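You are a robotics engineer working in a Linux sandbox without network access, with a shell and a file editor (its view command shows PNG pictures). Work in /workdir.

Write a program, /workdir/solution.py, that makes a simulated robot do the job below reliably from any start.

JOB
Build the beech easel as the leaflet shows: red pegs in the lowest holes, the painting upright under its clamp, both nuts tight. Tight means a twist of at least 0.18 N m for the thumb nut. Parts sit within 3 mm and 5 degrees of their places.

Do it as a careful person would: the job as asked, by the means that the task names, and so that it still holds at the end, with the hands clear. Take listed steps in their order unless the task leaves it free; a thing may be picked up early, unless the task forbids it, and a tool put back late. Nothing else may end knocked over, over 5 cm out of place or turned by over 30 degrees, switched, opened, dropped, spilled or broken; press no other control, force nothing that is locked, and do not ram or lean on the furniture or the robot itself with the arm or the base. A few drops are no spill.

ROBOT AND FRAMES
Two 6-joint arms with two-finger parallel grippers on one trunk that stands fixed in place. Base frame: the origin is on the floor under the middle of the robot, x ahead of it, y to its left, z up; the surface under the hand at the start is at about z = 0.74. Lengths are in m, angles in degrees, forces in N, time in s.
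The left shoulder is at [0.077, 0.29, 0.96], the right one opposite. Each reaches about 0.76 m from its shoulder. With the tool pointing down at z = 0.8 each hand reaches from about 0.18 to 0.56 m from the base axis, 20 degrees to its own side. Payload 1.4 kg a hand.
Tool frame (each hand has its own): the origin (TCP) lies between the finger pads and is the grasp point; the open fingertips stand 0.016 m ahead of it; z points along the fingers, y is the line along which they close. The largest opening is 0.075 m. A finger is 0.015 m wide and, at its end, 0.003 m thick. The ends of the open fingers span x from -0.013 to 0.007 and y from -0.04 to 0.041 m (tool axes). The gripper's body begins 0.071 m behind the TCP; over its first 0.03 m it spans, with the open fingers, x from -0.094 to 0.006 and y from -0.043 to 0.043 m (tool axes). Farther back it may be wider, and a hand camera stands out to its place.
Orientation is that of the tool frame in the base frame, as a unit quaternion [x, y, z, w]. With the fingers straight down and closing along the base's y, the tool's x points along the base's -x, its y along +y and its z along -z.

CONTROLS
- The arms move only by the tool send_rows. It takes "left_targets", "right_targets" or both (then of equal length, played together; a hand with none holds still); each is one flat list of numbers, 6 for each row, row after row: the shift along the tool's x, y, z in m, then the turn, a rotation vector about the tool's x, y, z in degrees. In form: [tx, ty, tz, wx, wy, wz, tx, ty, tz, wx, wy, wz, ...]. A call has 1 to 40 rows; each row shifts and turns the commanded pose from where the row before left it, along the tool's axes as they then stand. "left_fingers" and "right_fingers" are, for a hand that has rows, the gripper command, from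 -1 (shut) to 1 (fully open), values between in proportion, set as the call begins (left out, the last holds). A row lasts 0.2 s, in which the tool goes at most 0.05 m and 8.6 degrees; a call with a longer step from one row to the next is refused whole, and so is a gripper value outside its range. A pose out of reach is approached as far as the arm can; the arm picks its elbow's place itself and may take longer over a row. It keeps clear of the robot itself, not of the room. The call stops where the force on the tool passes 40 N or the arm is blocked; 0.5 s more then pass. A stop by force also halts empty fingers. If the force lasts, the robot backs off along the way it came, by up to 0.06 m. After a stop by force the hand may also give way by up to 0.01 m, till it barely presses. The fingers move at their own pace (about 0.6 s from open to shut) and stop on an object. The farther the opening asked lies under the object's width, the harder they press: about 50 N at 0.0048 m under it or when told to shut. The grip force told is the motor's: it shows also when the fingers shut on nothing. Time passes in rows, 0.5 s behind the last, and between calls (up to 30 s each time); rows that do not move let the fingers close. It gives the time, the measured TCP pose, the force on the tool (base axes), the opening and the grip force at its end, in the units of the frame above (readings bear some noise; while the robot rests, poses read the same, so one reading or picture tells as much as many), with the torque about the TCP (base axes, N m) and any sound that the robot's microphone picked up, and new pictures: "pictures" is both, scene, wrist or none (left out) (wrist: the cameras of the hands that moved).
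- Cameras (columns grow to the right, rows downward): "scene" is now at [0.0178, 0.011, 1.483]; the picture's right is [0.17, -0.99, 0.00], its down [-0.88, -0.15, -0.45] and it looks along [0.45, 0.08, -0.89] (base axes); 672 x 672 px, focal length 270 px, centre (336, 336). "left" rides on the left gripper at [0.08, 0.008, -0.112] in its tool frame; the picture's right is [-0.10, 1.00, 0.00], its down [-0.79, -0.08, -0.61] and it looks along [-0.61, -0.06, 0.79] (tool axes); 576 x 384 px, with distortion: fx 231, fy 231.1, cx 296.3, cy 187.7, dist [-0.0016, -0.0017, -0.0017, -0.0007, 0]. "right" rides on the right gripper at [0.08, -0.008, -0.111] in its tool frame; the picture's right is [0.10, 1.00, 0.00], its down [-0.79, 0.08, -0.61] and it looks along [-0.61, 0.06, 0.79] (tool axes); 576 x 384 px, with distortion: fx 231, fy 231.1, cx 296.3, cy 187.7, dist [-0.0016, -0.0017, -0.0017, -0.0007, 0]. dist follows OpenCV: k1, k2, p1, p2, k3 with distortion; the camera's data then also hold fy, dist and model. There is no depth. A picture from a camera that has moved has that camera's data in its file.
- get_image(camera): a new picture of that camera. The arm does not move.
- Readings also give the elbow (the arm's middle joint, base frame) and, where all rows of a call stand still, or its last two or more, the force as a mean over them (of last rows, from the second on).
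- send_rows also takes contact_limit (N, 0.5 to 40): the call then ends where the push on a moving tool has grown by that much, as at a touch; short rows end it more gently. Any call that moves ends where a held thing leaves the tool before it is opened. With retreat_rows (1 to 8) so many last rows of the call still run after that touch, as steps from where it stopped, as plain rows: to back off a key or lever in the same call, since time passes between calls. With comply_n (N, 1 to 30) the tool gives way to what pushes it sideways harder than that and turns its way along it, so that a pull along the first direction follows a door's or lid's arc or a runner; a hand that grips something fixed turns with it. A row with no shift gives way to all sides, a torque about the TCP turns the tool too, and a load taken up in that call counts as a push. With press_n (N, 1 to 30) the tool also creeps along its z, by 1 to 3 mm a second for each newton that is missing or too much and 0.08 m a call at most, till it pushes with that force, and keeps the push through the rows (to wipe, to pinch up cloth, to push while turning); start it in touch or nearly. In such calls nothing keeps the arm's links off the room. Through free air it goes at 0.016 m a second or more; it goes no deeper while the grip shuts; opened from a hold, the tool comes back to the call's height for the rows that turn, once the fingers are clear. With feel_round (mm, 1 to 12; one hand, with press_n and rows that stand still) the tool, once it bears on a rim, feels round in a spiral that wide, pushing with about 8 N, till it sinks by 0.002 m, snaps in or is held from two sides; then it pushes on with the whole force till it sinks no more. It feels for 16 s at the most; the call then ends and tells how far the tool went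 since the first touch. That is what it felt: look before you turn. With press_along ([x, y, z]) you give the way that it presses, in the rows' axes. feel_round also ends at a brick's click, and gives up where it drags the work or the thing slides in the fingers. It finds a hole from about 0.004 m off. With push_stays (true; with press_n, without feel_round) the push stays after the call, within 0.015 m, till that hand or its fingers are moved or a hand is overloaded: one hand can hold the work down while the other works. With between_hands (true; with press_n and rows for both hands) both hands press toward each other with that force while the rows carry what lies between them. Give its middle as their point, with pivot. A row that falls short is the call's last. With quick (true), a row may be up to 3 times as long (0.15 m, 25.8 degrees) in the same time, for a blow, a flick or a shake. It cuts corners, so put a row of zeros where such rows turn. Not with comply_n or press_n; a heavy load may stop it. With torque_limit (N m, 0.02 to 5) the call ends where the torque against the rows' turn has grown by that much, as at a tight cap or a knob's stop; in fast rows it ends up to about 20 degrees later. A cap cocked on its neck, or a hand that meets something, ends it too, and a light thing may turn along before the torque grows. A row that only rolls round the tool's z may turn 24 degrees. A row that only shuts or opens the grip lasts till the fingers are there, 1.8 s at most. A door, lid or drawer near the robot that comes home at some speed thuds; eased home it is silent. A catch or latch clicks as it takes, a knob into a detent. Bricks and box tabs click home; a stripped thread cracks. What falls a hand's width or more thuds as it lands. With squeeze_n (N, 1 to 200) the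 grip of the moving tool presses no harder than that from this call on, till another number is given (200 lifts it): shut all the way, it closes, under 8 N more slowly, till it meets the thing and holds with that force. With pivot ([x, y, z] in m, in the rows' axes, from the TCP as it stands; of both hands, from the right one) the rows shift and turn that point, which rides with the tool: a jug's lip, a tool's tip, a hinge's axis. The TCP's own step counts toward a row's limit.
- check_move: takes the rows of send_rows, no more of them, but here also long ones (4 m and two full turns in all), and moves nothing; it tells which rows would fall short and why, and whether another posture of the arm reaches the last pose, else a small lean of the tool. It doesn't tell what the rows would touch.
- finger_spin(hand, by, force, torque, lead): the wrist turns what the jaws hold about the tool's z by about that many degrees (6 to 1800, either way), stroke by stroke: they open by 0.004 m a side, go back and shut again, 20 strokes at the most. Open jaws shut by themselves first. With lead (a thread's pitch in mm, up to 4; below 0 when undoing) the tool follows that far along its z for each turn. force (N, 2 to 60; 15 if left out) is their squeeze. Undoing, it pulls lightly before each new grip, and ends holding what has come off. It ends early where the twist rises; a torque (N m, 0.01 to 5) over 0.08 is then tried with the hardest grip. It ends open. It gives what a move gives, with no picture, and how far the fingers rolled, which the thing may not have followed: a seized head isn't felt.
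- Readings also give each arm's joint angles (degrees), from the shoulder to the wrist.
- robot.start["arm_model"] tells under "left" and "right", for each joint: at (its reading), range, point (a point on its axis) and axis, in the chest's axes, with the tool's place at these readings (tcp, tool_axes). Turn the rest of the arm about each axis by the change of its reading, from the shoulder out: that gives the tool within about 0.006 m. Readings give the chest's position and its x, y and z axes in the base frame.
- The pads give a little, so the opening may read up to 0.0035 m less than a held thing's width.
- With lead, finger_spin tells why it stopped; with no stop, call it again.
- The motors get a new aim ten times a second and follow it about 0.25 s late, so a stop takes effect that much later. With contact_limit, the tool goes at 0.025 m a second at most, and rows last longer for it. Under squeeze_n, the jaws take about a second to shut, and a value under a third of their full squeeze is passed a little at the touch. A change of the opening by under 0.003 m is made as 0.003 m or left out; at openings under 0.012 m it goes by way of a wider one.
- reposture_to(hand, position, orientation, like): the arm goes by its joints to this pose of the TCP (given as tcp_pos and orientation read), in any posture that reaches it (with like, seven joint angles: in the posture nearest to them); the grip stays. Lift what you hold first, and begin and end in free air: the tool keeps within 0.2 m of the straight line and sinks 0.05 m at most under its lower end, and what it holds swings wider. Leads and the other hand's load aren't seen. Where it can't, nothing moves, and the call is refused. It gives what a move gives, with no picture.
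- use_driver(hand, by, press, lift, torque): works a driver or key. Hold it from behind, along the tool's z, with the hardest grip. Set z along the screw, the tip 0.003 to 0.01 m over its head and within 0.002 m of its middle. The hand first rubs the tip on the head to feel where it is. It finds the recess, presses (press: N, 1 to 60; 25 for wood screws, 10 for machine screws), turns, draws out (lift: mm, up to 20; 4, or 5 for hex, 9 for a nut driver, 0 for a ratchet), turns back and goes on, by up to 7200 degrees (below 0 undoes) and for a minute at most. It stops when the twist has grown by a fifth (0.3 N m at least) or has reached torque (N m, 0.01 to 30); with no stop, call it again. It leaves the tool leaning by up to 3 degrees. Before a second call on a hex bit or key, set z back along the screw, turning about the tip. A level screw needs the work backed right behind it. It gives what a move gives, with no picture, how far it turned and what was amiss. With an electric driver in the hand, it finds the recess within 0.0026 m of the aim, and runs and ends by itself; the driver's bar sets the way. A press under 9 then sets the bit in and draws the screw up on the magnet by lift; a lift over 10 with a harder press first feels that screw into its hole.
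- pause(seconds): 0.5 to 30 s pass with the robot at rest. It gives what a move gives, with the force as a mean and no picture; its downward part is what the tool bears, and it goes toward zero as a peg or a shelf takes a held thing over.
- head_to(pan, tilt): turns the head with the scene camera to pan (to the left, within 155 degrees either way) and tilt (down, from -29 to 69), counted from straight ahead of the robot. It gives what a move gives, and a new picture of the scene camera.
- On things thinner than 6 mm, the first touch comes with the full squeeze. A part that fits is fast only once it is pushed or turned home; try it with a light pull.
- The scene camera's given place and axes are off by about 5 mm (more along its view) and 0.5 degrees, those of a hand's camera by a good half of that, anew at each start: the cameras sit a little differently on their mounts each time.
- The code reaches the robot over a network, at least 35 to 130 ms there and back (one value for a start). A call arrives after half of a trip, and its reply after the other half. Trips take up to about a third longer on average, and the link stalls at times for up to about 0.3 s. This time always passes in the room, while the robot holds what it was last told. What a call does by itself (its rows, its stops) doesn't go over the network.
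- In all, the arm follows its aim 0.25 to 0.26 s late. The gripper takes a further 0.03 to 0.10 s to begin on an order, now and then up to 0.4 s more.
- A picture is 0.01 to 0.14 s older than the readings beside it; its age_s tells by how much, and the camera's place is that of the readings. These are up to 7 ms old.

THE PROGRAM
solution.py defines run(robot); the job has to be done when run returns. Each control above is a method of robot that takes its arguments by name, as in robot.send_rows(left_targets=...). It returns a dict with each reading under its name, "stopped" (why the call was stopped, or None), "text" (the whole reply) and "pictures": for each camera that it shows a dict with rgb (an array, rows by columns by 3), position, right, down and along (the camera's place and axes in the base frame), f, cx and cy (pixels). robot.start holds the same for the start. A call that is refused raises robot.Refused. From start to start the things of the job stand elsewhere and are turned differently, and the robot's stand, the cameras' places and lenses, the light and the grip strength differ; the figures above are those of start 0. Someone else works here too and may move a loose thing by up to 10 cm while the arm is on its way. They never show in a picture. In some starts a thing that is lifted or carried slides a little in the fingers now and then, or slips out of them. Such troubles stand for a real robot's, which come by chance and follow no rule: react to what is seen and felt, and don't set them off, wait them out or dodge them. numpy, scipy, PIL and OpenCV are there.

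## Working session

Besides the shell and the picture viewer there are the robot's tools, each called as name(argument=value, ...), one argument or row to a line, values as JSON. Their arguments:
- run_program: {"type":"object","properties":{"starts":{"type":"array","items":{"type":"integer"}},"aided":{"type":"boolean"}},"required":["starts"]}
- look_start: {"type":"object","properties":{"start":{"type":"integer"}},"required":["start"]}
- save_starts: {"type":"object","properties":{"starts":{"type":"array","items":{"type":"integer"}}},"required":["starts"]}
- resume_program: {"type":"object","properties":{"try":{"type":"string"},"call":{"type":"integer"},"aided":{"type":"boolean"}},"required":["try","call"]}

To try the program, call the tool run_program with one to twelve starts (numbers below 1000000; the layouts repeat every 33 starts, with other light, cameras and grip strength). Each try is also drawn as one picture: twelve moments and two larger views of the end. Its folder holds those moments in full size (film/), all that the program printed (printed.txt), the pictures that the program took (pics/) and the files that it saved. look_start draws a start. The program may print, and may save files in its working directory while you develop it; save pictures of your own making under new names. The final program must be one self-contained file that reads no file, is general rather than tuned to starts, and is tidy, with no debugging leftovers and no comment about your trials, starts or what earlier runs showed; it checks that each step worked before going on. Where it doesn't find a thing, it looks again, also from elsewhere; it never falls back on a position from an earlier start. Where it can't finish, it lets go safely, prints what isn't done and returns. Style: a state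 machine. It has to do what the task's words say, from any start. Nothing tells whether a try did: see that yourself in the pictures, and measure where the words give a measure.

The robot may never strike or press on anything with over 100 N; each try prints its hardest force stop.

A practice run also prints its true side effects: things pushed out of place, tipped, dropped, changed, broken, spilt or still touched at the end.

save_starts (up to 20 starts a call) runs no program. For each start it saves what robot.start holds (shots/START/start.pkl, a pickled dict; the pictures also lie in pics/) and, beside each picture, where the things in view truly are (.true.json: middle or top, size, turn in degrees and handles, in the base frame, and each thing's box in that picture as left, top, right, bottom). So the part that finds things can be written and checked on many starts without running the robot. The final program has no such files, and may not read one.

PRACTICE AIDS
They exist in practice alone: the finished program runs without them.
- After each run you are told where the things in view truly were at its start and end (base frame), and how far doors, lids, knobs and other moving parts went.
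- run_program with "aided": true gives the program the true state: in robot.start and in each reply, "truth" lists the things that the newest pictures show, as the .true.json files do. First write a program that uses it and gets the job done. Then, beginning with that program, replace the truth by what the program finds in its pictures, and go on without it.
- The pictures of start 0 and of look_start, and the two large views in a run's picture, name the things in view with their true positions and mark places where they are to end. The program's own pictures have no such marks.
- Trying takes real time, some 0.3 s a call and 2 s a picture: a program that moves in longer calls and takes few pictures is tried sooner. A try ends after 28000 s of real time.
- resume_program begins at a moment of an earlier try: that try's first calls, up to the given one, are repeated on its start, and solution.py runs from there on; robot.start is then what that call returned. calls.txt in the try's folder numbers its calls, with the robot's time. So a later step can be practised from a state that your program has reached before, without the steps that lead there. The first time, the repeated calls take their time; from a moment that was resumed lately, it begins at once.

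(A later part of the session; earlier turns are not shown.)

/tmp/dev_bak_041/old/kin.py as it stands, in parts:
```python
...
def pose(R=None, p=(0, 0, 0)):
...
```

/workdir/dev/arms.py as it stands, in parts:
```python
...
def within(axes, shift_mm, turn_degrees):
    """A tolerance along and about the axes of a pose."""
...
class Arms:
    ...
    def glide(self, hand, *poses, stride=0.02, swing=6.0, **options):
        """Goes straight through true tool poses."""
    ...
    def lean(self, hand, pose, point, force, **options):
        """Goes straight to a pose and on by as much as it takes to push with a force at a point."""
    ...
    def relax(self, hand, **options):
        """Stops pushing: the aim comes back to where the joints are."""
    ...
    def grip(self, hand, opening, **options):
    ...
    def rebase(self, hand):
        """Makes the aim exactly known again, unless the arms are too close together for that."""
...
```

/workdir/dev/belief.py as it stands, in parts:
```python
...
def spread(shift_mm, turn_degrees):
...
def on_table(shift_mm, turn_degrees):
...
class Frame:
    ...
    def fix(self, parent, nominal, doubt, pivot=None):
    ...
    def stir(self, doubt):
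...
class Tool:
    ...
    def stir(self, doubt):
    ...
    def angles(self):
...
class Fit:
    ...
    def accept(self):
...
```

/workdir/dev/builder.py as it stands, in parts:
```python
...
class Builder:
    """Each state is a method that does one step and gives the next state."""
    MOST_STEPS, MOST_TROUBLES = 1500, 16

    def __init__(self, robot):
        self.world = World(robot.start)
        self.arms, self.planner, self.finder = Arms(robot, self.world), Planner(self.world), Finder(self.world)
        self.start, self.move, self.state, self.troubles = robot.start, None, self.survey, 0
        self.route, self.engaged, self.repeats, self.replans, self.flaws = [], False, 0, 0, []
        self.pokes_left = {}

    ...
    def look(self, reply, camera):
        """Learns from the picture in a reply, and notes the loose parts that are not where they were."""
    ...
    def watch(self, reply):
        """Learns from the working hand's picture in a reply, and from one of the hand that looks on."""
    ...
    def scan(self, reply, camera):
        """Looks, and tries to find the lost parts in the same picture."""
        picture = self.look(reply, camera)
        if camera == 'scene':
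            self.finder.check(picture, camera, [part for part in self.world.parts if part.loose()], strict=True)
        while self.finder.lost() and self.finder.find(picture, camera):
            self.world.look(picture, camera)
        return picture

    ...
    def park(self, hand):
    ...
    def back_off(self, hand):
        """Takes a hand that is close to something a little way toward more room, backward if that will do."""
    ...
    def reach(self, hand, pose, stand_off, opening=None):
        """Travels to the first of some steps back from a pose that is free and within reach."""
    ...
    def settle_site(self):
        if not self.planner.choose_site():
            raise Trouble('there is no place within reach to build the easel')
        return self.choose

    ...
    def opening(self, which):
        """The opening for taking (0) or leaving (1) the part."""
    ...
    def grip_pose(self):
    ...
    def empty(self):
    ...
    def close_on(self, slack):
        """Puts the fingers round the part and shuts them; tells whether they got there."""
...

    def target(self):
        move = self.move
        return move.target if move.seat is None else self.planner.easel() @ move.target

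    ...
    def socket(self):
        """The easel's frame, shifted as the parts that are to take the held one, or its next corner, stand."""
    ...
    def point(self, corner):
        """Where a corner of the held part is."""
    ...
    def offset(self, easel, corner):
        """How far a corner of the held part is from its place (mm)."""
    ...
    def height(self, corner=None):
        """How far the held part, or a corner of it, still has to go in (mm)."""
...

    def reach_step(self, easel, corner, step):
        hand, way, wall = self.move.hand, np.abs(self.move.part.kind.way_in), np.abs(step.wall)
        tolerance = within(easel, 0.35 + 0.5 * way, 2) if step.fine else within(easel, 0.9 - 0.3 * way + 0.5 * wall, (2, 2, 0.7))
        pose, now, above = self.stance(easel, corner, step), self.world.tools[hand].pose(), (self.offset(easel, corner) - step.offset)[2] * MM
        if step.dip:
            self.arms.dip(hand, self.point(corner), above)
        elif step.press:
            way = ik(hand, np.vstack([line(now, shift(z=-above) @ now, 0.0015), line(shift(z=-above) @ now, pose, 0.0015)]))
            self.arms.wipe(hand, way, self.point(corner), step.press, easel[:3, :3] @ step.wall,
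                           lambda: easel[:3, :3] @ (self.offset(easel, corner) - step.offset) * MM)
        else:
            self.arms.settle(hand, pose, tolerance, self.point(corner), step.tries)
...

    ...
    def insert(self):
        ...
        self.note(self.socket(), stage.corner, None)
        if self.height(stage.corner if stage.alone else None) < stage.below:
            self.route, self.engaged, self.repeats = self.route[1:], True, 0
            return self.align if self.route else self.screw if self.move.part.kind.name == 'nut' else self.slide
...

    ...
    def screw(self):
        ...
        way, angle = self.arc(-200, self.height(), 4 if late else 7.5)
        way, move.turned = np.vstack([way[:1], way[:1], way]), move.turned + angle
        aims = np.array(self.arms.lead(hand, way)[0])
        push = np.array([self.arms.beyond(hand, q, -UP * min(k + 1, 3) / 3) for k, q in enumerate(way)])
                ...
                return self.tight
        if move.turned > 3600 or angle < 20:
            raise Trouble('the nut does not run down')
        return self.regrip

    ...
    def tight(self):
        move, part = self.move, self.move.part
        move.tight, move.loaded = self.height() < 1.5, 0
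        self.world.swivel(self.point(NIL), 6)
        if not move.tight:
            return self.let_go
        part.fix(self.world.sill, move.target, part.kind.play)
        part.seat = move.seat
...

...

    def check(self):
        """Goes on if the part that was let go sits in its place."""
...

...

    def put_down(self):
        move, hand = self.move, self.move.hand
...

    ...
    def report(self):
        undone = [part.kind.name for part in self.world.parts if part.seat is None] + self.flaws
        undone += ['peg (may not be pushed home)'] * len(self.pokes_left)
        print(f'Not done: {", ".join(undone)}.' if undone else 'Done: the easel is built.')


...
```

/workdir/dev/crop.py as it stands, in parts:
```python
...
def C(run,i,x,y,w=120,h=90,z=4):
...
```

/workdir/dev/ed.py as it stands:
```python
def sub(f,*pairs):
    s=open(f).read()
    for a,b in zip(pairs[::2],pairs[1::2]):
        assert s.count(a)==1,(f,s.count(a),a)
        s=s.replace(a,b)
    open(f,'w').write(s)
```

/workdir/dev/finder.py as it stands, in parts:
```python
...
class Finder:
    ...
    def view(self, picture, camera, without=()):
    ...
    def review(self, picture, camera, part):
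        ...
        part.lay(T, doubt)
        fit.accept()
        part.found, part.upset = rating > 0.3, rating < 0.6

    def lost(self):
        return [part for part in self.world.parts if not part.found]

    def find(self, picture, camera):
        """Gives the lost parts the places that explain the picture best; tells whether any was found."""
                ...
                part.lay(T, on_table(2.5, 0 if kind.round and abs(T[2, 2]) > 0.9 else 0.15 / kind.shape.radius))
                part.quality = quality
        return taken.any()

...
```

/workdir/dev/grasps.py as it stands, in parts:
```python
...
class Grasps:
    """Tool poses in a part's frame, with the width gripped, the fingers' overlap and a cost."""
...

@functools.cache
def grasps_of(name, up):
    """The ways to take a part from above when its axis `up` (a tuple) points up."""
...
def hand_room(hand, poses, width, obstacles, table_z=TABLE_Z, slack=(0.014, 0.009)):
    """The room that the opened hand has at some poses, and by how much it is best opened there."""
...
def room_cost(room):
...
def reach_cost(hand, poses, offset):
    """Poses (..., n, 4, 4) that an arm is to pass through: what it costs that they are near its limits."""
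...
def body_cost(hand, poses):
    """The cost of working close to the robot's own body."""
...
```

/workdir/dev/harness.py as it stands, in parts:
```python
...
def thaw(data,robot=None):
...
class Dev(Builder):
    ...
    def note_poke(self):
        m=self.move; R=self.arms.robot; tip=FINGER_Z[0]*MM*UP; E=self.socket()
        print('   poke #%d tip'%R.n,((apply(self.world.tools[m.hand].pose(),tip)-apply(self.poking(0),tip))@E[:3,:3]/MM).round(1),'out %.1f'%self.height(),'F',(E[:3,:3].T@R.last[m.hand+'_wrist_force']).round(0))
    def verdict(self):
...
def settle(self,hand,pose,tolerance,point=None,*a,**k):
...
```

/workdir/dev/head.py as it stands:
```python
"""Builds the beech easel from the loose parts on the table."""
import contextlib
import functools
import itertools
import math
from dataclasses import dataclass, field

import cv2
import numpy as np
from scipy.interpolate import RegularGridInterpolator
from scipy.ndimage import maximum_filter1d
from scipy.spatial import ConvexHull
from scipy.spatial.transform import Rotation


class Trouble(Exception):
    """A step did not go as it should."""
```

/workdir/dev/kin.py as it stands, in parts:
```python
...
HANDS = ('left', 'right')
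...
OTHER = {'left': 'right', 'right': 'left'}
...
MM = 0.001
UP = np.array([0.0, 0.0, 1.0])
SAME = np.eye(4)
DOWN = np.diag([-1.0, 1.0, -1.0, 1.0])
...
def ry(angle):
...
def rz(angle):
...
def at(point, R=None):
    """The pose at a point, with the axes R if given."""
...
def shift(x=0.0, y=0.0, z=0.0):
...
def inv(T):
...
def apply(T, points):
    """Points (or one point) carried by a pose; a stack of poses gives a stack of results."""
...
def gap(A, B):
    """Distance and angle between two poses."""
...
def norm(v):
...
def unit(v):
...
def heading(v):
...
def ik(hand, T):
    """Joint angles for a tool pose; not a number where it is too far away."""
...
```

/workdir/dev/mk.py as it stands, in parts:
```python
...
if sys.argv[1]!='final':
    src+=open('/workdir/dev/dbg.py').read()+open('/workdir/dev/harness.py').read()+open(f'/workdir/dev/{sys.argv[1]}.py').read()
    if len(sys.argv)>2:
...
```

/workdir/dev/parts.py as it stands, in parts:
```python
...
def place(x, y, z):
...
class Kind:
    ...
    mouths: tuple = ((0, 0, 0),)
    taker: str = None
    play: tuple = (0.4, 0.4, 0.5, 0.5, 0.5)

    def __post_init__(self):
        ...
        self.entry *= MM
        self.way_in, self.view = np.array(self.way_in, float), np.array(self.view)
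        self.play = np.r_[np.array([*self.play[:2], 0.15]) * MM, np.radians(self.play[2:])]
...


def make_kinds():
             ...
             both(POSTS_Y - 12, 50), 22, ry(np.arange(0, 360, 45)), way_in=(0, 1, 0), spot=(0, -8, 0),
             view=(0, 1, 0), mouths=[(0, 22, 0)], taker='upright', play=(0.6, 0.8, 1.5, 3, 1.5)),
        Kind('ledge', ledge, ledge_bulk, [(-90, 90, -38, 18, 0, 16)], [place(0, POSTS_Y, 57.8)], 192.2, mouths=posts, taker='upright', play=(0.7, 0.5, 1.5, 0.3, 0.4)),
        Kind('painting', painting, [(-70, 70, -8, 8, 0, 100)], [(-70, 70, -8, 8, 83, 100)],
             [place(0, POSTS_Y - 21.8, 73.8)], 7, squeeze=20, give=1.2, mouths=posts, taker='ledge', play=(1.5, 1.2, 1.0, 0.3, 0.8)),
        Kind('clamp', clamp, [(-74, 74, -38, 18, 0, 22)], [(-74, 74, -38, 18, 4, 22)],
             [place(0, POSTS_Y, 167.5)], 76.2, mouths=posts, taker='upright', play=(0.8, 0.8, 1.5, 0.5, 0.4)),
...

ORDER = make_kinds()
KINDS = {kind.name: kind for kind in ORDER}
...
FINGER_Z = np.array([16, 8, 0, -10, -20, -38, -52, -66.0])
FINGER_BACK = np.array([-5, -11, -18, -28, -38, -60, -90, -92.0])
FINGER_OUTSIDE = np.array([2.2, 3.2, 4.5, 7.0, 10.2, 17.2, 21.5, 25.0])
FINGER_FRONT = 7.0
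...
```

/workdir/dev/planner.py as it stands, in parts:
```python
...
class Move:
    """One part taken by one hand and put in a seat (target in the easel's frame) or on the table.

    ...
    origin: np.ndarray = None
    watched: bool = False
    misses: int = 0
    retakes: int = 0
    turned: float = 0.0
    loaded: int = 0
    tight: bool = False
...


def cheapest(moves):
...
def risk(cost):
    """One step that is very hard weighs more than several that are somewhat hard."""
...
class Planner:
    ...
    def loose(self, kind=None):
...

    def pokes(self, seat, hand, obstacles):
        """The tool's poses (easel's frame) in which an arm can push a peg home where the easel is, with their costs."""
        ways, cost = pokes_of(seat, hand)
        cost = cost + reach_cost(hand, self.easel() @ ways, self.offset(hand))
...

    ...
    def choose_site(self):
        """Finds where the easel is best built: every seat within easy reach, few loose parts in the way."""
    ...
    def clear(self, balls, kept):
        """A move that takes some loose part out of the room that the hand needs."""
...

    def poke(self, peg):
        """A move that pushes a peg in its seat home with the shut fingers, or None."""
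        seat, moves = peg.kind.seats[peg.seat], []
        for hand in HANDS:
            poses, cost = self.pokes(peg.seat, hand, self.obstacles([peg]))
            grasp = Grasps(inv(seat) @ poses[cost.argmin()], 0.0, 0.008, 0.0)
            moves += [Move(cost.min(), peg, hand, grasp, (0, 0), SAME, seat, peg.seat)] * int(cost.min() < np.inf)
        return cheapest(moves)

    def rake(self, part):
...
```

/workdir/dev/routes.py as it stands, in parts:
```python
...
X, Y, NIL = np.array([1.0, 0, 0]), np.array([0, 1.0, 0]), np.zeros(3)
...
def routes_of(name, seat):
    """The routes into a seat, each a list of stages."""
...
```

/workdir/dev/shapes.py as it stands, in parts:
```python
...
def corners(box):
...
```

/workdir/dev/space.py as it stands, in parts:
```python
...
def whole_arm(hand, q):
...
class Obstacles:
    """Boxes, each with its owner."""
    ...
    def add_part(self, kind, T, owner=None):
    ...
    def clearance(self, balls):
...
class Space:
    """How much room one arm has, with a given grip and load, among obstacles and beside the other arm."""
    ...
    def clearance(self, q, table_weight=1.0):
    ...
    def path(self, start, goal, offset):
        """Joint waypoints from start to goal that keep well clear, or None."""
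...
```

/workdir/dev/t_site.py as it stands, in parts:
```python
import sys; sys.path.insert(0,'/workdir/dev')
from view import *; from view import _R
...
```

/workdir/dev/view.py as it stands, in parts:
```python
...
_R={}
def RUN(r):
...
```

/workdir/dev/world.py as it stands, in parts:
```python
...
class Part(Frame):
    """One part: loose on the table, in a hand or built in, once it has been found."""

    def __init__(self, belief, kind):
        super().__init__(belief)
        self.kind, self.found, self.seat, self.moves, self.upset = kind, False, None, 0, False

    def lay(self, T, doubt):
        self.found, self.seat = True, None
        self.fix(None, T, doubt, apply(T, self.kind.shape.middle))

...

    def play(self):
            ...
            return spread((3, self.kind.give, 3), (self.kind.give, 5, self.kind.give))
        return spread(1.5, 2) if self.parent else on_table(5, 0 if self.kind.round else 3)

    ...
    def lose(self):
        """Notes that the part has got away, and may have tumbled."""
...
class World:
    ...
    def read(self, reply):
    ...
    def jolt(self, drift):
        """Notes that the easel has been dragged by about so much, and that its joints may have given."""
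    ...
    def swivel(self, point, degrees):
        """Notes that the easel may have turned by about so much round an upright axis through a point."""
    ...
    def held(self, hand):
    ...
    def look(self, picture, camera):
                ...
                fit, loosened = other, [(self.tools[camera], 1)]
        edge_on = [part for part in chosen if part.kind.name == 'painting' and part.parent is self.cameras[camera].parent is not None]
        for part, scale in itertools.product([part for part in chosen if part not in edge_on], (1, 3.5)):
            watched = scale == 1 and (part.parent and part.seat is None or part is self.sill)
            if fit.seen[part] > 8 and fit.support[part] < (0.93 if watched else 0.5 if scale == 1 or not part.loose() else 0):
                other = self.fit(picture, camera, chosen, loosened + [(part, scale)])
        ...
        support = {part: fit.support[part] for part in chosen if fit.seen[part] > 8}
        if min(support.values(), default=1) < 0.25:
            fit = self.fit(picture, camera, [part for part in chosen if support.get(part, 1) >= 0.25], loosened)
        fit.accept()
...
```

```bash
cd /workdir/dev; cat > /tmp/ed1.py <<'E'
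import sys; sys.path.insert(0,'/workdir/dev')
from ed import sub
import re
s=open('grasps.py').read(); s=s[:s.index('@functools.cache\ndef pokes_of')]
s+='''def fingertips(way, azimuths, pitches, rolls):
    """Turns of the shut hand about the origin, placed so that its fingertips touch there when it moves along a way."""
    azimuth, pitch, roll = [a.ravel() for a in np.meshgrid(azimuths, pitches, rolls)]
    tools = rz(90 + azimuth) @ ry(pitch - 90) @ DOWN @ rz(roll)
    tips = apply(tools, corners((FINGER_BACK[0], FINGER_FRONT, -FINGER_OUTSIDE[0], FINGER_OUTSIDE[0], FINGER_Z[0], FINGER_Z[0])))
    ahead = (tips @ way)[..., None]
    touch = (tips * np.exp(ahead)).sum(1) / np.exp(ahead).sum(1)
    return at(-(touch + (ahead.max(1) - (touch @ way)[:, None]) * way) * MM) @ tools, azimuth


@functools.cache
def pokes_of(name, seat, hand):
    """Ways (easel's frame) that bring the shut fingertips from the front to a seated part, and their costs."""
    poked, obstacles = KINDS[name], Obstacles()
    for kind in ORDER:
        for T in np.delete(kind.seats, [seat] * (kind is poked), 0):
            obstacles.add_part(kind, T)
    tools, azimuth = fingertips(np.array([0, 1.0, 0]), np.r_[-50:51:10.0], np.r_[10:41:5.0], np.r_[0:360:15.0])
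    home = at(apply(poked.seats[seat], poked.front * MM)) @ tools
    room = np.minimum(*[hand_room(hand, shift(y=y) @ home, np.zeros(len(home)), obstacles, 0.0, (0.0,))[0] for y in (-0.015, 0)])
    steep = np.degrees(np.arcsin(unit(apply(inv(at(apply(tools, FINGER_Z[0] * MM * UP))) @ tools, (0.08, 0, -0.112)))[:, 2]))
    cost = np.square(np.maximum(0.005 - room, 0) / 0.002) + np.square(np.maximum(steep - 40, 0) / 10) + np.square(azimuth / 60)
    return np.stack([shift(y=-0.025) @ home, home], 1)[room > 0.0015], cost[room > 0.0015]
'''
open('grasps.py','w').write(s)
sub('grasps.py',"unit(apply(inv(at(apply(tools, FINGER_Z[0] * MM * UP))) @ tools, (0.08, 0, -0.112)))[:, 2]","unit(apply(tools, (0.08, 0, -0.112)))[:, 2]")
sub('parts.py',"    taker: str = None\n","    taker: str = None\n    front: tuple = (0, 0, 0)\n",
"self.way_in, self.view = np.array(self.way_in, float), np.array(self.view)","self.way_in, self.view, self.front = np.array(self.way_in, float), np.array(self.view), np.array(self.front)",
"mouths=[(0, 22, 0)], taker='upright', play","mouths=[(0, 22, 0)], taker='upright', front=(0, -16, -3), play",
"taker='ledge', play","taker='ledge',\n             front=(0, -6.5, 70), play")
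sub('planner.py','''    def pokes(self, seat, hand, obstacles):
        """The tool's poses (easel's frame) in which an arm can push a peg home where the easel is, with their costs."""
        ways, cost = pokes_of(seat, hand)''','''    def pokes(self, kind, seat, hand, obstacles):
        """The tool's poses (easel's frame) in which an arm can push a part home where the easel is, with their costs."""
        ways, cost = pokes_of(kind.name, seat, hand)''',
"ways, cost = pokes_of(seat, hand)","ways, cost = pokes_of('peg', seat, hand)",
'''    def poke(self, peg):
        """A move that pushes a peg in its seat home with the shut fingers, or None."""
        seat, moves = peg.kind.seats[peg.seat], []
        for hand in HANDS:
            poses, cost = self.pokes(peg.seat, hand, self.obstacles([peg]))
            grasp = Grasps(inv(seat) @ poses[cost.argmin()], 0.0, 0.008, 0.0)
            moves += [Move(cost.min(), peg, hand, grasp, (0, 0), SAME, seat, peg.seat)] * int(cost.min() < np.inf)
        return cheapest(moves)
''','''    def poke(self, part):
        """A move that pushes a seated part home with the shut fingers, or None."""
        seat, moves = part.kind.seats[part.seat], []
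        for hand in HANDS:
            poses, cost = self.pokes(part.kind, part.seat, hand, self.obstacles([part]))
            grasp = Grasps(inv(seat) @ poses[cost.argmin()], 0.0, 0.008, 0.0)
            moves += [Move(cost.min(), part, hand, grasp, (0, 0), SAME, seat, part.seat)] * int(cost.min() < np.inf)
        return cheapest(moves)

    def brace(self, hand, x, busy):
        """The tool's pose (easel's frame) in which the shut fingers press the sill down near some x, or None."""
        tools = fingertips(-UP, np.r_[0:360:20.0], (35, 45, 55, 65, 80), np.r_[0:360:30.0])[0]
        along = np.repeat([-85, -28, 0, 28, 85], len(tools)) * MM
        poses = shift(along, 0.002, 0.028) @ np.tile(tools, (5, 1, 1))
        ways = self.easel() @ shift(z=np.array([0.03, 0.01])) @ poses[:, None]
        cost = reach_cost(hand, ways, self.offset(hand)) + np.square((along - x) / 0.05)
        some = np.nonzero(np.isfinite(cost))[0]
        if len(some):
            room = Space(hand, 0.0, self.obstacles(), other=busy).clearance(ik(hand, ways[some]).reshape(-1, 6), 2.0)
            cost[some] += room_cost(room.reshape(-1, 2).min(1) - 0.003) + body_cost(hand, ways[some, 1])
        return poses[cost.argmin()] if cost.min() < np.inf else None
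''',"    watched: bool = False\n","    watched: bool = False\n    braced: bool = False\n","    turned: float = 0.0\n","    strokes: int = 0\n    turned: float = 0.0\n")
sub('world.py','''    """One part: loose on the table, in a hand or built in, once it has been found."""
''','''    """One part: loose on the table, in a hand or built in, once it has been found.

    It is `upset` if it may have tumbled, `shy` if only a hand's camera made it out, `sure` once its fit has been checked.
    """
''',"self.kind, self.found, self.seat, self.moves, self.upset = kind, False, None, 0, False","self.kind, self.seat, self.moves = kind, None, 0\n        self.found = self.upset = self.shy = self.sure = False",
"        self.found, self.seat = True, None\n","        self.found, self.seat, self.sure = True, None, False\n",
"        return spread(1.5, 2) if self.parent else on_table(5, 0 if self.kind.round else 3)","""        if self.parent:
            return 1.5 * self.kind.play if self.sure else spread(1.5, 2)
        return on_table(5, 0 if self.kind.round else 3)""",
"        edge_on = [part for part in chosen if part.kind.name == 'painting' and part.parent is self.cameras[camera].parent is not None]\n",
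"        eye = self.cameras[camera].pose()[:3, 3]\n        edge_on = [part for part in chosen if part.kind.name == 'painting' and part.parent and abs(apply(inv(part.pose()), eye)[1]) < 0.03]\n",
"0.5 if scale == 1 or not part.loose() else 0)","0.5 if scale == 1 or not (part.loose() or part.sure) else 0)",
'''        if min(support.values(), default=1) < 0.25:
''','''        watched = self.held(OTHER.get(camera, camera)) if camera in HANDS else None
        share = fit.support[watched] if fit.seen.get(watched, 0) > 3 else 1
        if min(support.values(), default=1) < 0.25:
''','''        fit.accept()
        self.support = support
''','''        fit.accept()
        if share < 0.35:
            fit = self.fit(picture, camera, [watched], [(watched, 1)])
            if fit.support[watched] > share + 0.22:
                fit.accept()
        self.support = support
''')
sub('world.py',"self.held(OTHER.get(camera, camera)) if","self.held(OTHER[camera]) if","        watched = self.held(","        shown = self.held(","share = fit.support[watched] if fit.seen.get(watched, 0) > 3 else 1","share = fit.support[shown] if fit.seen.get(shown, 0) > 3 else 1",
"[watched], [(watched, 1)])","[shown], [(shown, 1)])","if fit.support[watched] > share","if fit.support[shown] > share")
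sub('finder.py',"                part.quality = quality\n","                part.shy = camera != 'scene'\n                part.quality = quality\n")
sub('builder.py',"MOST_STEPS, MOST_TROUBLES = 1500, 16","MOST_STEPS, MOST_TROUBLES, POKES = 900, 16, 4",
"[part for part in self.world.parts if part.loose()], strict=True)","[part for part in self.planner.loose() if not part.shy], strict=True)",
"        if not self.planner.choose_site():\n","        if self.finder.lost() or not self.planner.choose_site():\n",
"        if self.height(stage.corner if stage.alone else None) < stage.below:\n","        if self.height(stage.corner if stage.alone else None) < stage.below and (stage is not self.route[-1] or self.astray() < 6):\n",
'''    def reach_step(self''','''    def astray(self):
        """How far the held part is beside its way in (mm)."""
        kind = self.move.part.kind
        return norm(self.offset(self.socket(), kind.mouth / MM) * (1 - np.abs(kind.way_in)))

    def reach_step(self''',
"        way, move.turned = np.vstack([way[:1], way[:1], way]), move.turned + angle\n","        way, move.turned, move.strokes = np.vstack([way[:1], way[:1], way]), move.turned + angle, move.strokes + 1\n",
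"        if move.turned > 3600 or angle < 20:\n","        if move.turned > 3600 or move.strokes > 45:\n",
'''        move.tight, move.loaded = self.height() < 1.5, 0
        self.world.swivel(self.point(NIL), 6)
        if not move.tight:
            return self.let_go
''','''        move.tight, move.loaded = self.height() < 1.5 and move.turned > 1400, 0
        self.world.swivel(self.point(NIL), 6)
        if not move.tight:
            return self.let_go if move.turned > 1400 else self.regrip
''')
s=open('builder.py').read()
a=s.index('    def check(self):'); b=s.index('    def put_down(self):')
s=s[:a]+'''    def sighting(self):
        """The share of the part that its hand's last picture, or else one of the hand that looks on, shows in place."""
        move = self.move
        shares = [self.world.support.get(move.part)]
        if move.watched:
            self.look(self.arms.robot.get_image(camera=OTHER[move.hand]), OTHER[move.hand])
            shares.append(self.world.support.get(move.part))
        return max((share for share in shares if share is not None), default=0.3)

    def check(self):
        """Goes on if the part that was let go sits in its place."""
        move, part, kind = self.move, self.move.part, self.move.part.kind
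        seen = self.sighting() > 0.22
        if not seen and kind.entry > 0.05:
            part.fix(self.world.sill, move.target, 2 * kind.play, apply(move.target, kind.mouth))
        in_place = self.height() < 2.2 and self.astray() < (2.6 if kind.name == 'painting' else 5)
        if not (seen and move.tight if kind.name == 'nut' else in_place and (seen or move.retakes)):
            move.retakes += 1
            if move.retakes <= 3:
                return self.retake
            self.flaws.append(f'{kind.name} (does not sit right)')
            if self.height() > 5:
                return self.give_up
        part.fix(self.world.sill, move.target, kind.play, apply(move.target, kind.mouth))
        part.sure = True
        poked = {'clamp': 'painting', 'head rail': 'peg', 'nut': 'peg'}.get(kind.name)
        self.pokes_left.update({other: self.POKES for other in self.world.parts if other.kind.name == poked})
        return self.choose

    def retake(self):
        """Takes hold again of a part that is in its seat but not in its place."""
        move, kind = self.move, self.move.part.kind
        move.swing = SAME
        if not self.close_on(move.slack[1]):
            return self.release
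        self.watch(self.arms.robot.get_image(camera=move.hand))
        self.route, self.repeats = [], 0
        if kind.name == 'nut' and self.entered():
            return self.regrip
        if self.height() > routes_of(kind.name, move.seat)[0][-1].below or self.astray() > 5:
            return self.withdraw
        return self.slide if kind.entry > 0.05 or move.retakes == 1 and kind.name != 'painting' else self.withdraw

    def recheck(self):
        """Looks whether a part that has left the fingers at its seat has stayed there."""
        move, part = self.move, self.move.part
        part.fix(self.world.sill, move.target, spread(1.5, 1.5), apply(move.target, part.kind.mouth))
        part.found, part.seat = True, move.seat
        self.look(self.arms.robot.get_image(camera=move.hand), move.hand)
        if self.sighting() > 0.5:
            return self.check
        part.lose()
        self.move = None
        return self.search

    def poking(self, back):
        """The tool's pose with the fingertips so far (mm) before the place of the poked part's front."""
        return self.socket() @ shift(y=-back * MM) @ self.move.target @ self.move.grasp.poses

    def forward(self):
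        """How far the poked part's front stands before its place (mm)."""
        return max(-self.offset(self.socket(), self.move.part.kind.front)[1], 0)

    def tend(self):
        """Work on the easel makes the pegs creep out and the painting lean. This brings the shut fingers before one."""
        part = next(part for part, left in self.pokes_left.items() if left)
        self.pokes_left[part] -= 1
        self.move, self.route = self.planner.poke(part), []
        if self.move is None:
            return self.choose
        hand = self.move.hand
        self.park(OTHER[hand])
        part.stir(spread((0, 4, 0), 0))
        self.arms.grip(hand, 0.0)
        self.look(self.reach(hand, self.poking(25), [lambda T: T @ shift(z=-0.02)]), hand)
        self.arms.rebase(hand)
        return self.brace if part.kind.name == 'peg' and self.pokes_left[part] < self.POKES - 1 else self.poke

    def brace(self):
        """Presses the sill down with the free hand, as the easel slides more easily than a peg that is far out."""
        move, hand, other = self.move, self.move.hand, OTHER[self.move.hand]
        busy = np.vstack([whole_arm(hand, q) for q in (self.world.tools[hand].angles(), ik(hand, self.poking(0)))])
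        press = self.planner.brace(other, move.target[0, 3], busy[np.isfinite(busy).all(1)])
        if press is not None:
            self.arms.grip(other, 0.0)
            self.look(self.reach(other, self.planner.easel() @ shift(z=0.03) @ press, []), other)
            self.look(self.arms.glide(other, self.planner.easel() @ shift(z=0.01) @ press, stride=0.005, pictures='wrist'), other)
            pose, move.braced = self.planner.easel() @ press, True
            self.arms.glide(other, pose, stride=0.003, learn=False)
            self.arms.lean(other, pose, apply(pose, FINGER_Z[0] * MM * UP), -10 * UP)
            self.world.jolt(NIL)
        return self.poke

    def unbrace(self):
        other = OTHER[self.move.hand]
        if self.move.braced:
            self.move.braced = False
            self.arms.relax(other)
            self.arms.glide(other, shift(z=0.03) @ self.world.tools[other].pose(), stride=0.008, learn=False)

    def poke(self):
        """Pushes a part home; how far the fingertips got tells whether it is."""
        move, hand, part = self.move, self.move.hand, self.move.part
        tool, tip, peg = self.world.tools[hand], FINGER_Z[0] * MM * UP, part.kind.name == 'peg'
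        self.look(self.arms.glide(hand, self.poking(max(self.forward() + 5, 14)), stride=0.004, swing=1.5, pictures='wrist'), hand)
        before, easel = self.poking(self.forward() + 5), self.socket()
        self.arms.settle(hand, before, within(easel, (1, 1.5, 0.7), 2), apply(before, tip), tries=4 if peg else 1)
        self.note_poke()
        self.arms.glide(hand, self.poking(0), stride=0.0015, learn=False)
        push = easel[:3, :3] @ [0, 1, 0.2 * peg] * (6.0 if move.braced else 2.2 if peg else 1.2)
        reply = self.arms.lean(hand, self.poking(0), apply(tool.pose(), tip), push, pictures='wrist')
        part.fix(self.world.sill, move.target, part.kind.play + spread((0, 3, 0), 0))
        self.world.jolt(NIL)
        self.look(reply, hand)
        short = (apply(self.poking(0), tip) - apply(tool.pose(), tip)) @ easel[:3, 1] / MM
        self.note_poke()
        part.fix(self.world.sill, shift(y=-np.clip(short, 0, 18) * MM) @ move.target, part.kind.play + spread((0, 1, 0), 0))
        self.arms.relax(hand)
        self.look(self.arms.glide(hand, self.poking(25), stride=0.004, pictures='wrist'), hand)
        self.unbrace()
        if -3.5 < short < (0.7 if peg and not move.braced else 2.4) and (self.forward() < 3 or not peg):
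            part.fix(self.world.sill, move.target, part.kind.play)
            del self.pokes_left[part]
        return self.choose

    def note_poke(self):
        pass

    def entered(self):
        """Whether the held part is so far into its seat that it would stay there."""
        move = self.move
        if not move.tried or not self.world.sill.found:
            return False
        deep = self.height() < move.part.kind.entry / MM - 4
        return deep and (self.astray() < 5 or move.retakes > 0) or move.turned > 360 and self.astray() < 8

    def recover(self):
        """Frees the hand after trouble: a part that is still held is laid on the table."""
        move = self.move
        if move is None:
            return self.search
        hand, part = move.hand, move.part
        with contextlib.suppress(Trouble):
            self.unbrace()
            self.park(OTHER[hand])
        move.watched = False
        self.arms.rebase(hand)
        if self.world.held(hand) and not self.empty():
            return self.let_go if self.entered() else self.put_down
        if self.world.held(hand):
            part.lose()
        elif part.seat is None and part.found:
            self.planner.failed.append((hand, self.grip_pose()))
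        self.arms.grip(hand, self.opening(0))
        self.move = None
        self.back_off(hand)
        if move.tried and not part.found and self.world.sill.found and norm(self.world.tools[hand].pose()[:3, 3] - (self.planner.easel() @ move.target @ move.grasp.poses)[:3, 3]) < 0.07:
            self.move = move
            return self.recheck
        return self.search

'''+s[b:]
open('builder.py','w').write(s)
sub('builder.py','''        self.unbrace()
        if -3.5 < short < (0.7 if peg and not move.braced else 2.4) and (self.forward() < 3 or not peg):
            part.fix(self.world.sill, move.target, part.kind.play)
            del self.pokes_left[part]
''','''        if -3.5 < short < (0.7 if peg and not move.braced else 2.4) and (self.forward() < 3 or not peg):
            part.fix(self.world.sill, move.target, part.kind.play)
            del self.pokes_left[part]
        self.unbrace()
''','''        if move.tried and not part.found and self.world.sill.found and norm(self.world.tools[hand].pose()[:3, 3] - (self.planner.easel() @ move.target @ move.grasp.poses)[:3, 3]) < 0.07:
            self.move = move
            return self.recheck
        return self.search
''','''        if part.found or not move.tried or gap(self.world.tools[hand].pose(), self.target(move) @ move.grasp.poses)[0] > 0.07:
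            return self.search
        self.move = move
        return self.recheck
''','''    def target(self):
        move = self.move
''','''    def target(self, move=None):
        move = move or self.move
''',"        undone += ['peg (may not be pushed home)'] * len(self.pokes_left)","        undone += [f'{part.kind.name} (may not be pushed home)' for part in self.pokes_left]")
E
python3 /tmp/ed1.py; grep -n "self.pokes(" planner.py; grep -n "^def shift" -A4 kin.py; grep -n "^def at" -A8 kin.py; grep -n "^X, Y\|^UP" *.py | head
```

```text
246:        total = sum(min(risk(self.pokes(seat, hand, obstacles)[1].min()) for hand in HANDS) for seat in (0, 1))
492:            poses, cost = self.pokes(part.kind, part.seat, hand, self.obstacles([part]))
51:def shift(x=0.0, y=0.0, z=0.0):
52-    return at(np.stack(np.broadcast_arrays(x, y, z), -1))
53-
54-
55-def inv(T):
42:def at(point, R=None):
43-    """The pose at a point, with the axes R if given."""
44-    T = np.zeros(np.shape(point)[:-1] + (4, 4)) + SAME
45-    T[..., :3, 3] = point
46-    if R is not None:
47-        T[..., :3, :3] = R
48-    return T
49-
50-
kin.py:11:UPPER_ARM, FOREARM, FOREARM_BEND = 0.264, math.hypot(0.06, 0.245), math.atan2(0.06, 0.245)
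kin.py:14:UP = np.array([0.0, 0.0, 1.0])
routes.py:7:X, Y, NIL = np.array([1.0, 0, 0]), np.array([0, 1.0, 0]), np.zeros(3)
```

```bash
cd /workdir/dev; cat > /tmp/ed2.py <<'E'
import sys; sys.path.insert(0,'/workdir/dev')
from ed import sub
sub('planner.py',"risk(self.pokes(seat, hand, obstacles)[1].min())","risk(self.pokes(KINDS['peg'], seat, hand, obstacles)[1].min())")
sub('builder.py','''        if kind.name == 'nut' and self.entered():
            return self.regrip
        if self.height() > routes_of(kind.name, move.seat)[0][-1].below or self.astray() > 5:
            return self.withdraw
''','''        out = self.height() > routes_of(kind.name, move.seat)[0][-1].below or self.astray() > 5
        if kind.name == 'nut' and (self.entered() or not out):
            return self.regrip
        if out:
            return self.withdraw
''')
sub('harness.py',"'out %.1f'%self.height()","'out %.1f'%self.forward(),'BRACED'*m.braced")
E
python3 /tmp/ed2.py; cat > /tmp/t6.py <<'E'
import sys; sys.path.insert(0,'/workdir/dev')
from view import *
import view,glob,collections
D=collections.defaultdict(list); C=collections.defaultdict(list)
for r in sorted(glob.glob('/workdir/runs/046_*')):
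    r=r.split('/')[-1]; M=RUN(r)['marks']; K=list(M)
    for a,b in zip(K,K[1:]):
        if a[1]=='insert' and b[1] in('slide','screw'):
            B=thaw(M[b]); D[B.move.part.kind.name].append(B.astray())
        if a[1]=='check':
            B=thaw(M[b]); 
            if B.move: C[B.move.part.kind.name].append((B.astray(),B.height()))
    view._R.clear()
for k in D: print(k,np.sort(D[k])[-4:].round(1),'check astray',np.sort(np.array(C[k])[:,0])[-4:].round(1),'h',np.sort(np.array(C[k])[:,1])[-4:].round(1))
E
python3 /tmp/t6.py
cat > /tmp/t10.py <<'E'
import sys; sys.path.insert(0,'/workdir/dev')
from fake import *
import time
def up(b):
    for p in b.world.parts: p.shy=False; p.sure=p.seat is not None and p is not b.world.sill
    if b.move: b.move.braced=False; b.move.strokes=0
    return b
for r in sys.argv[1:]:
    M=RUN(r)['marks']
    b=up(thaw(M[[k for k in M if k[1]=='tend'][-1]])); w=b.world
    print(r,w.sill.pose()[:2,3],heading(w.sill.pose()[:3,0]))
    for p in w.parts:
        if p.kind.name in('peg','painting'):
            m=b.planner.poke(p); b.move=m; o=OTHER[m.hand]; t=time.time()
            busy=np.vstack([whole_arm(m.hand,ik(m.hand,b.poking(k))) for k in (25,0)])
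            P=b.planner.brace(o,m.target[0,3],busy) if p.kind.name=='peg' else None
            print('  ',p.kind.name,p.seat,m.hand,'%.1f'%m.cost,(m.target@m.grasp.poses)[:3,2].round(1),'brace',None if P is None else ((apply(P,0.016*UP)*1000).round(),P[:3,2].round(1),P[:3,0].round(1),ik(o,w.sill.pose()@P).round()),'%.1fs'%(time.time()-t))
E
python3 /tmp/t10.py 046_start{7,9,19,1,22,6}
```

```text
foot [1.  1.  1.1 1.7] check astray [0.4 0.4 0.6 0.7] h [0.2 0.2 0.2 0.3]
dipper rail [0.4 0.5 0.7 0.7] check astray [0.7 0.8 0.8 0.9] h [0.8 0.9 0.9 0.9]
upright [0.8 0.8 0.9 0.9] check astray [0.5 0.6 0.8 1. ] h [0.4 0.5 0.5 0.7]
peg [1.8 2.2 3.6 3.8] check astray [3.6 6.3 8.7 9.3] h [0.6 0.7 1.6 5.8]
ledge [2.6 2.6 3.2 3.4] check astray [0.4 0.7 1.2 1.2] h [-0.2 -0.1 -0.1 -0. ]
painting [2.7 3.2 3.5 4.4] check astray [3.  3.2 3.8 4.6] h [0.9 1.3 1.9 2.4]
clamp [0.8 0.8 1.1 1.2] check astray [1.1 1.2 1.3 1.7] h [-0.3 -0.3  0.3  0.3]
head rail [0.9 0.9 1.  1.3] check astray [0.9 1.  1.4 1.5] h [0.3 0.3 0.4 0.4]
nut [ 1.4  7.8 13.  29.2] check astray [ 7.3  9.3 10.  10.1] h [0.1 0.1 0.8 0.8]
cup [1.4 1.6 2.4 2.7] check astray [1.9 1.9 2.2 2.3] h [0.8 0.9 1.  1.1]
046_start7 [ 0.511 -0.136] -33.97067557397577
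   peg 1 right 0.0 [ 0.   0.9 -0.3] brace (array([29.,  3., 30.]), array([ 0.8, -0.1, -0.6]), array([-0.2, -1. ,  0. ]), array([ 38.,  63.,  81., -19.,  85.,  87.])) 0.7s
   peg 0 right 0.9 [ 0.   0.9 -0.3] brace (array([-29.,  -2.,  32.]), array([ 0.5, -0.6, -0.6]), array([-0.5, -0.8,  0.4]), array([30., 67., 72.,  0., 48., 82.])) 0.6s
   painting 0 right 0.0 [ 0.   0.9 -0.4] brace None 0.0s
046_start9 [ 0.49  -0.162] -57.672215314992386
   peg 1 right 0.0 [ 0.   0.9 -0.3] brace (array([32.,  6., 32.]), array([ 0.8, -0.1, -0.6]), array([-0.4, -0.8, -0.4]), array([38., 71., 59., -1., 66., 42.])) 0.5s
   peg 0 left 2.5 [ 0.5  0.8 -0.4] brace (array([-81.,   5.,  33.]), array([ 0.7,  0.1, -0.7]), array([-0.5, -0.6, -0.6]), array([ 42.,  53.,  80.,  47., 135.,  59.])) 2.2s
   painting 0 right 0.0 [ 0.   0.8 -0.6] brace None 0.0s
046_start19 [ 0.471 -0.162] -41.860114996657266
   peg 0 right 2.5 [ 0.2  0.9 -0.5] brace (array([-29.,  -2.,  32.]), array([ 0.5, -0.6, -0.6]), array([-0.5, -0.8,  0.4]), array([33., 68., 71.,  5., 46., 77.])) 0.6s
   peg 1 right 0.0 [ 0.   0.9 -0.3] brace (array([32.,  2., 34.]), array([ 0.7, -0.4, -0.6]), array([-0.7, -0.2, -0.7]), array([40., 67., 63., -0., 65., 11.])) 0.5s
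   painting 0 right 0.0 [ 0.   0.9 -0.3] brace None 0.0s
046_start1 [ 0.479 -0.163] -45.470704880747206
   peg 1 right 0.0 [ 0.   1.  -0.3] brace (array([29.,  3., 30.]), array([ 0.8, -0.1, -0.6]), array([-0.2, -1. ,  0. ]), array([ 40.,  65.,  78., -16.,  78.,  81.])) 0.5s
   peg 0 right 2.1 [ 0.2  0.9 -0.5] brace (array([-24.,   6.,  32.]), array([ 0.8, -0.1, -0.6]), array([-0.4, -0.8, -0.4]), array([ 40.,  54.,  94., -22.,  78.,  51.])) 0.5s
   painting 0 right 0.0 [ 0.   1.  -0.2] brace None 0.0s
046_start22 [ 0.47  -0.145] -39.57499384080179
   peg 0 right 2.0 [ 0.2  0.9 -0.5] brace (array([-23.,   5.,  32.]), array([ 0.7, -0.4, -0.6]), array([-0.7, -0.6, -0.4]), array([ 37.,  55.,  92., -17.,  64.,  40.])) 0.7s
   peg 1 right 0.0 [ 0.   0.9 -0.3] brace (array([32.,  6., 32.]), array([ 0.7, -0.1, -0.7]), array([-0.5, -0.8, -0.4]), array([42., 61., 70.,  4., 84., 54.])) 0.8s
   painting 0 right 0.0 [ 0.   1.  -0.2] brace None 0.0s
046_start6 [ 0.46  -0.165] -41.009834367520085
   peg 1 right 0.0 [ 0.2  1.  -0.3] brace (array([30.,  2., 30.]), array([ 0.7, -0.4, -0.6]), array([-0.5, -0.9,  0. ]), array([38., 67., 70., -8., 63., 70.])) 0.7s
   peg 0 right 2.1 [ 0.2  0.9 -0.5] brace (array([-29.,  -2.,  32.]), array([ 0.5, -0.6, -0.6]), array([-0.5, -0.8,  0.4]), array([34., 66., 76.,  1., 47., 79.])) 0.7s
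   painting 0 right 0.0 [ 0.   0.9 -0.3] brace None 0.0s
```

```bash
cd /workdir/dev; ls; wc -l head.py kin.py shapes.py parts.py eye.py belief.py space.py world.py finder.py grasps.py routes.py planner.py arms.py builder.py
```

```text
arms.py
bak044
bak046
belief.py
builder.py
c4.py
crop.py
dbg.py
dims.json
e1.py
e10.py
e11.py
e12.py
e2.py
e3.py
e4.py
e5.py
e6.py
e7.py
e8.py
e9.py
ed.py
eye.py
fake.py
finder.py
grasps.py
harness.py
head.py
kin.py
lay.py
lib.py
mk.py
old
parts.py
planner.py
q.py
replay.py
routes.py
shapes.py
show.sh
sm.py
space.py
st.py
t_col.py
t_cup.py
t_find.py
t_fit.py
t_fit2.py
t_hist.py
t_k.py
t_lag.py
t_lag2.py
t_lag3.py
t_lag4.py
t_peg.py
t_plan.py
t_site.py
t_tip.py
t_transit.py
t_x.py
tables.pkl
v.py
view.py
world.py
    18 head.py
   155 kin.py
   139 shapes.py
   166 parts.py
   150 eye.py
   193 belief.py
   191 space.py
   155 world.py
   306 finder.py
   146 grasps.py
   121 routes.py
   533 planner.py
   188 arms.py
   725 builder.py
  3186 total
```

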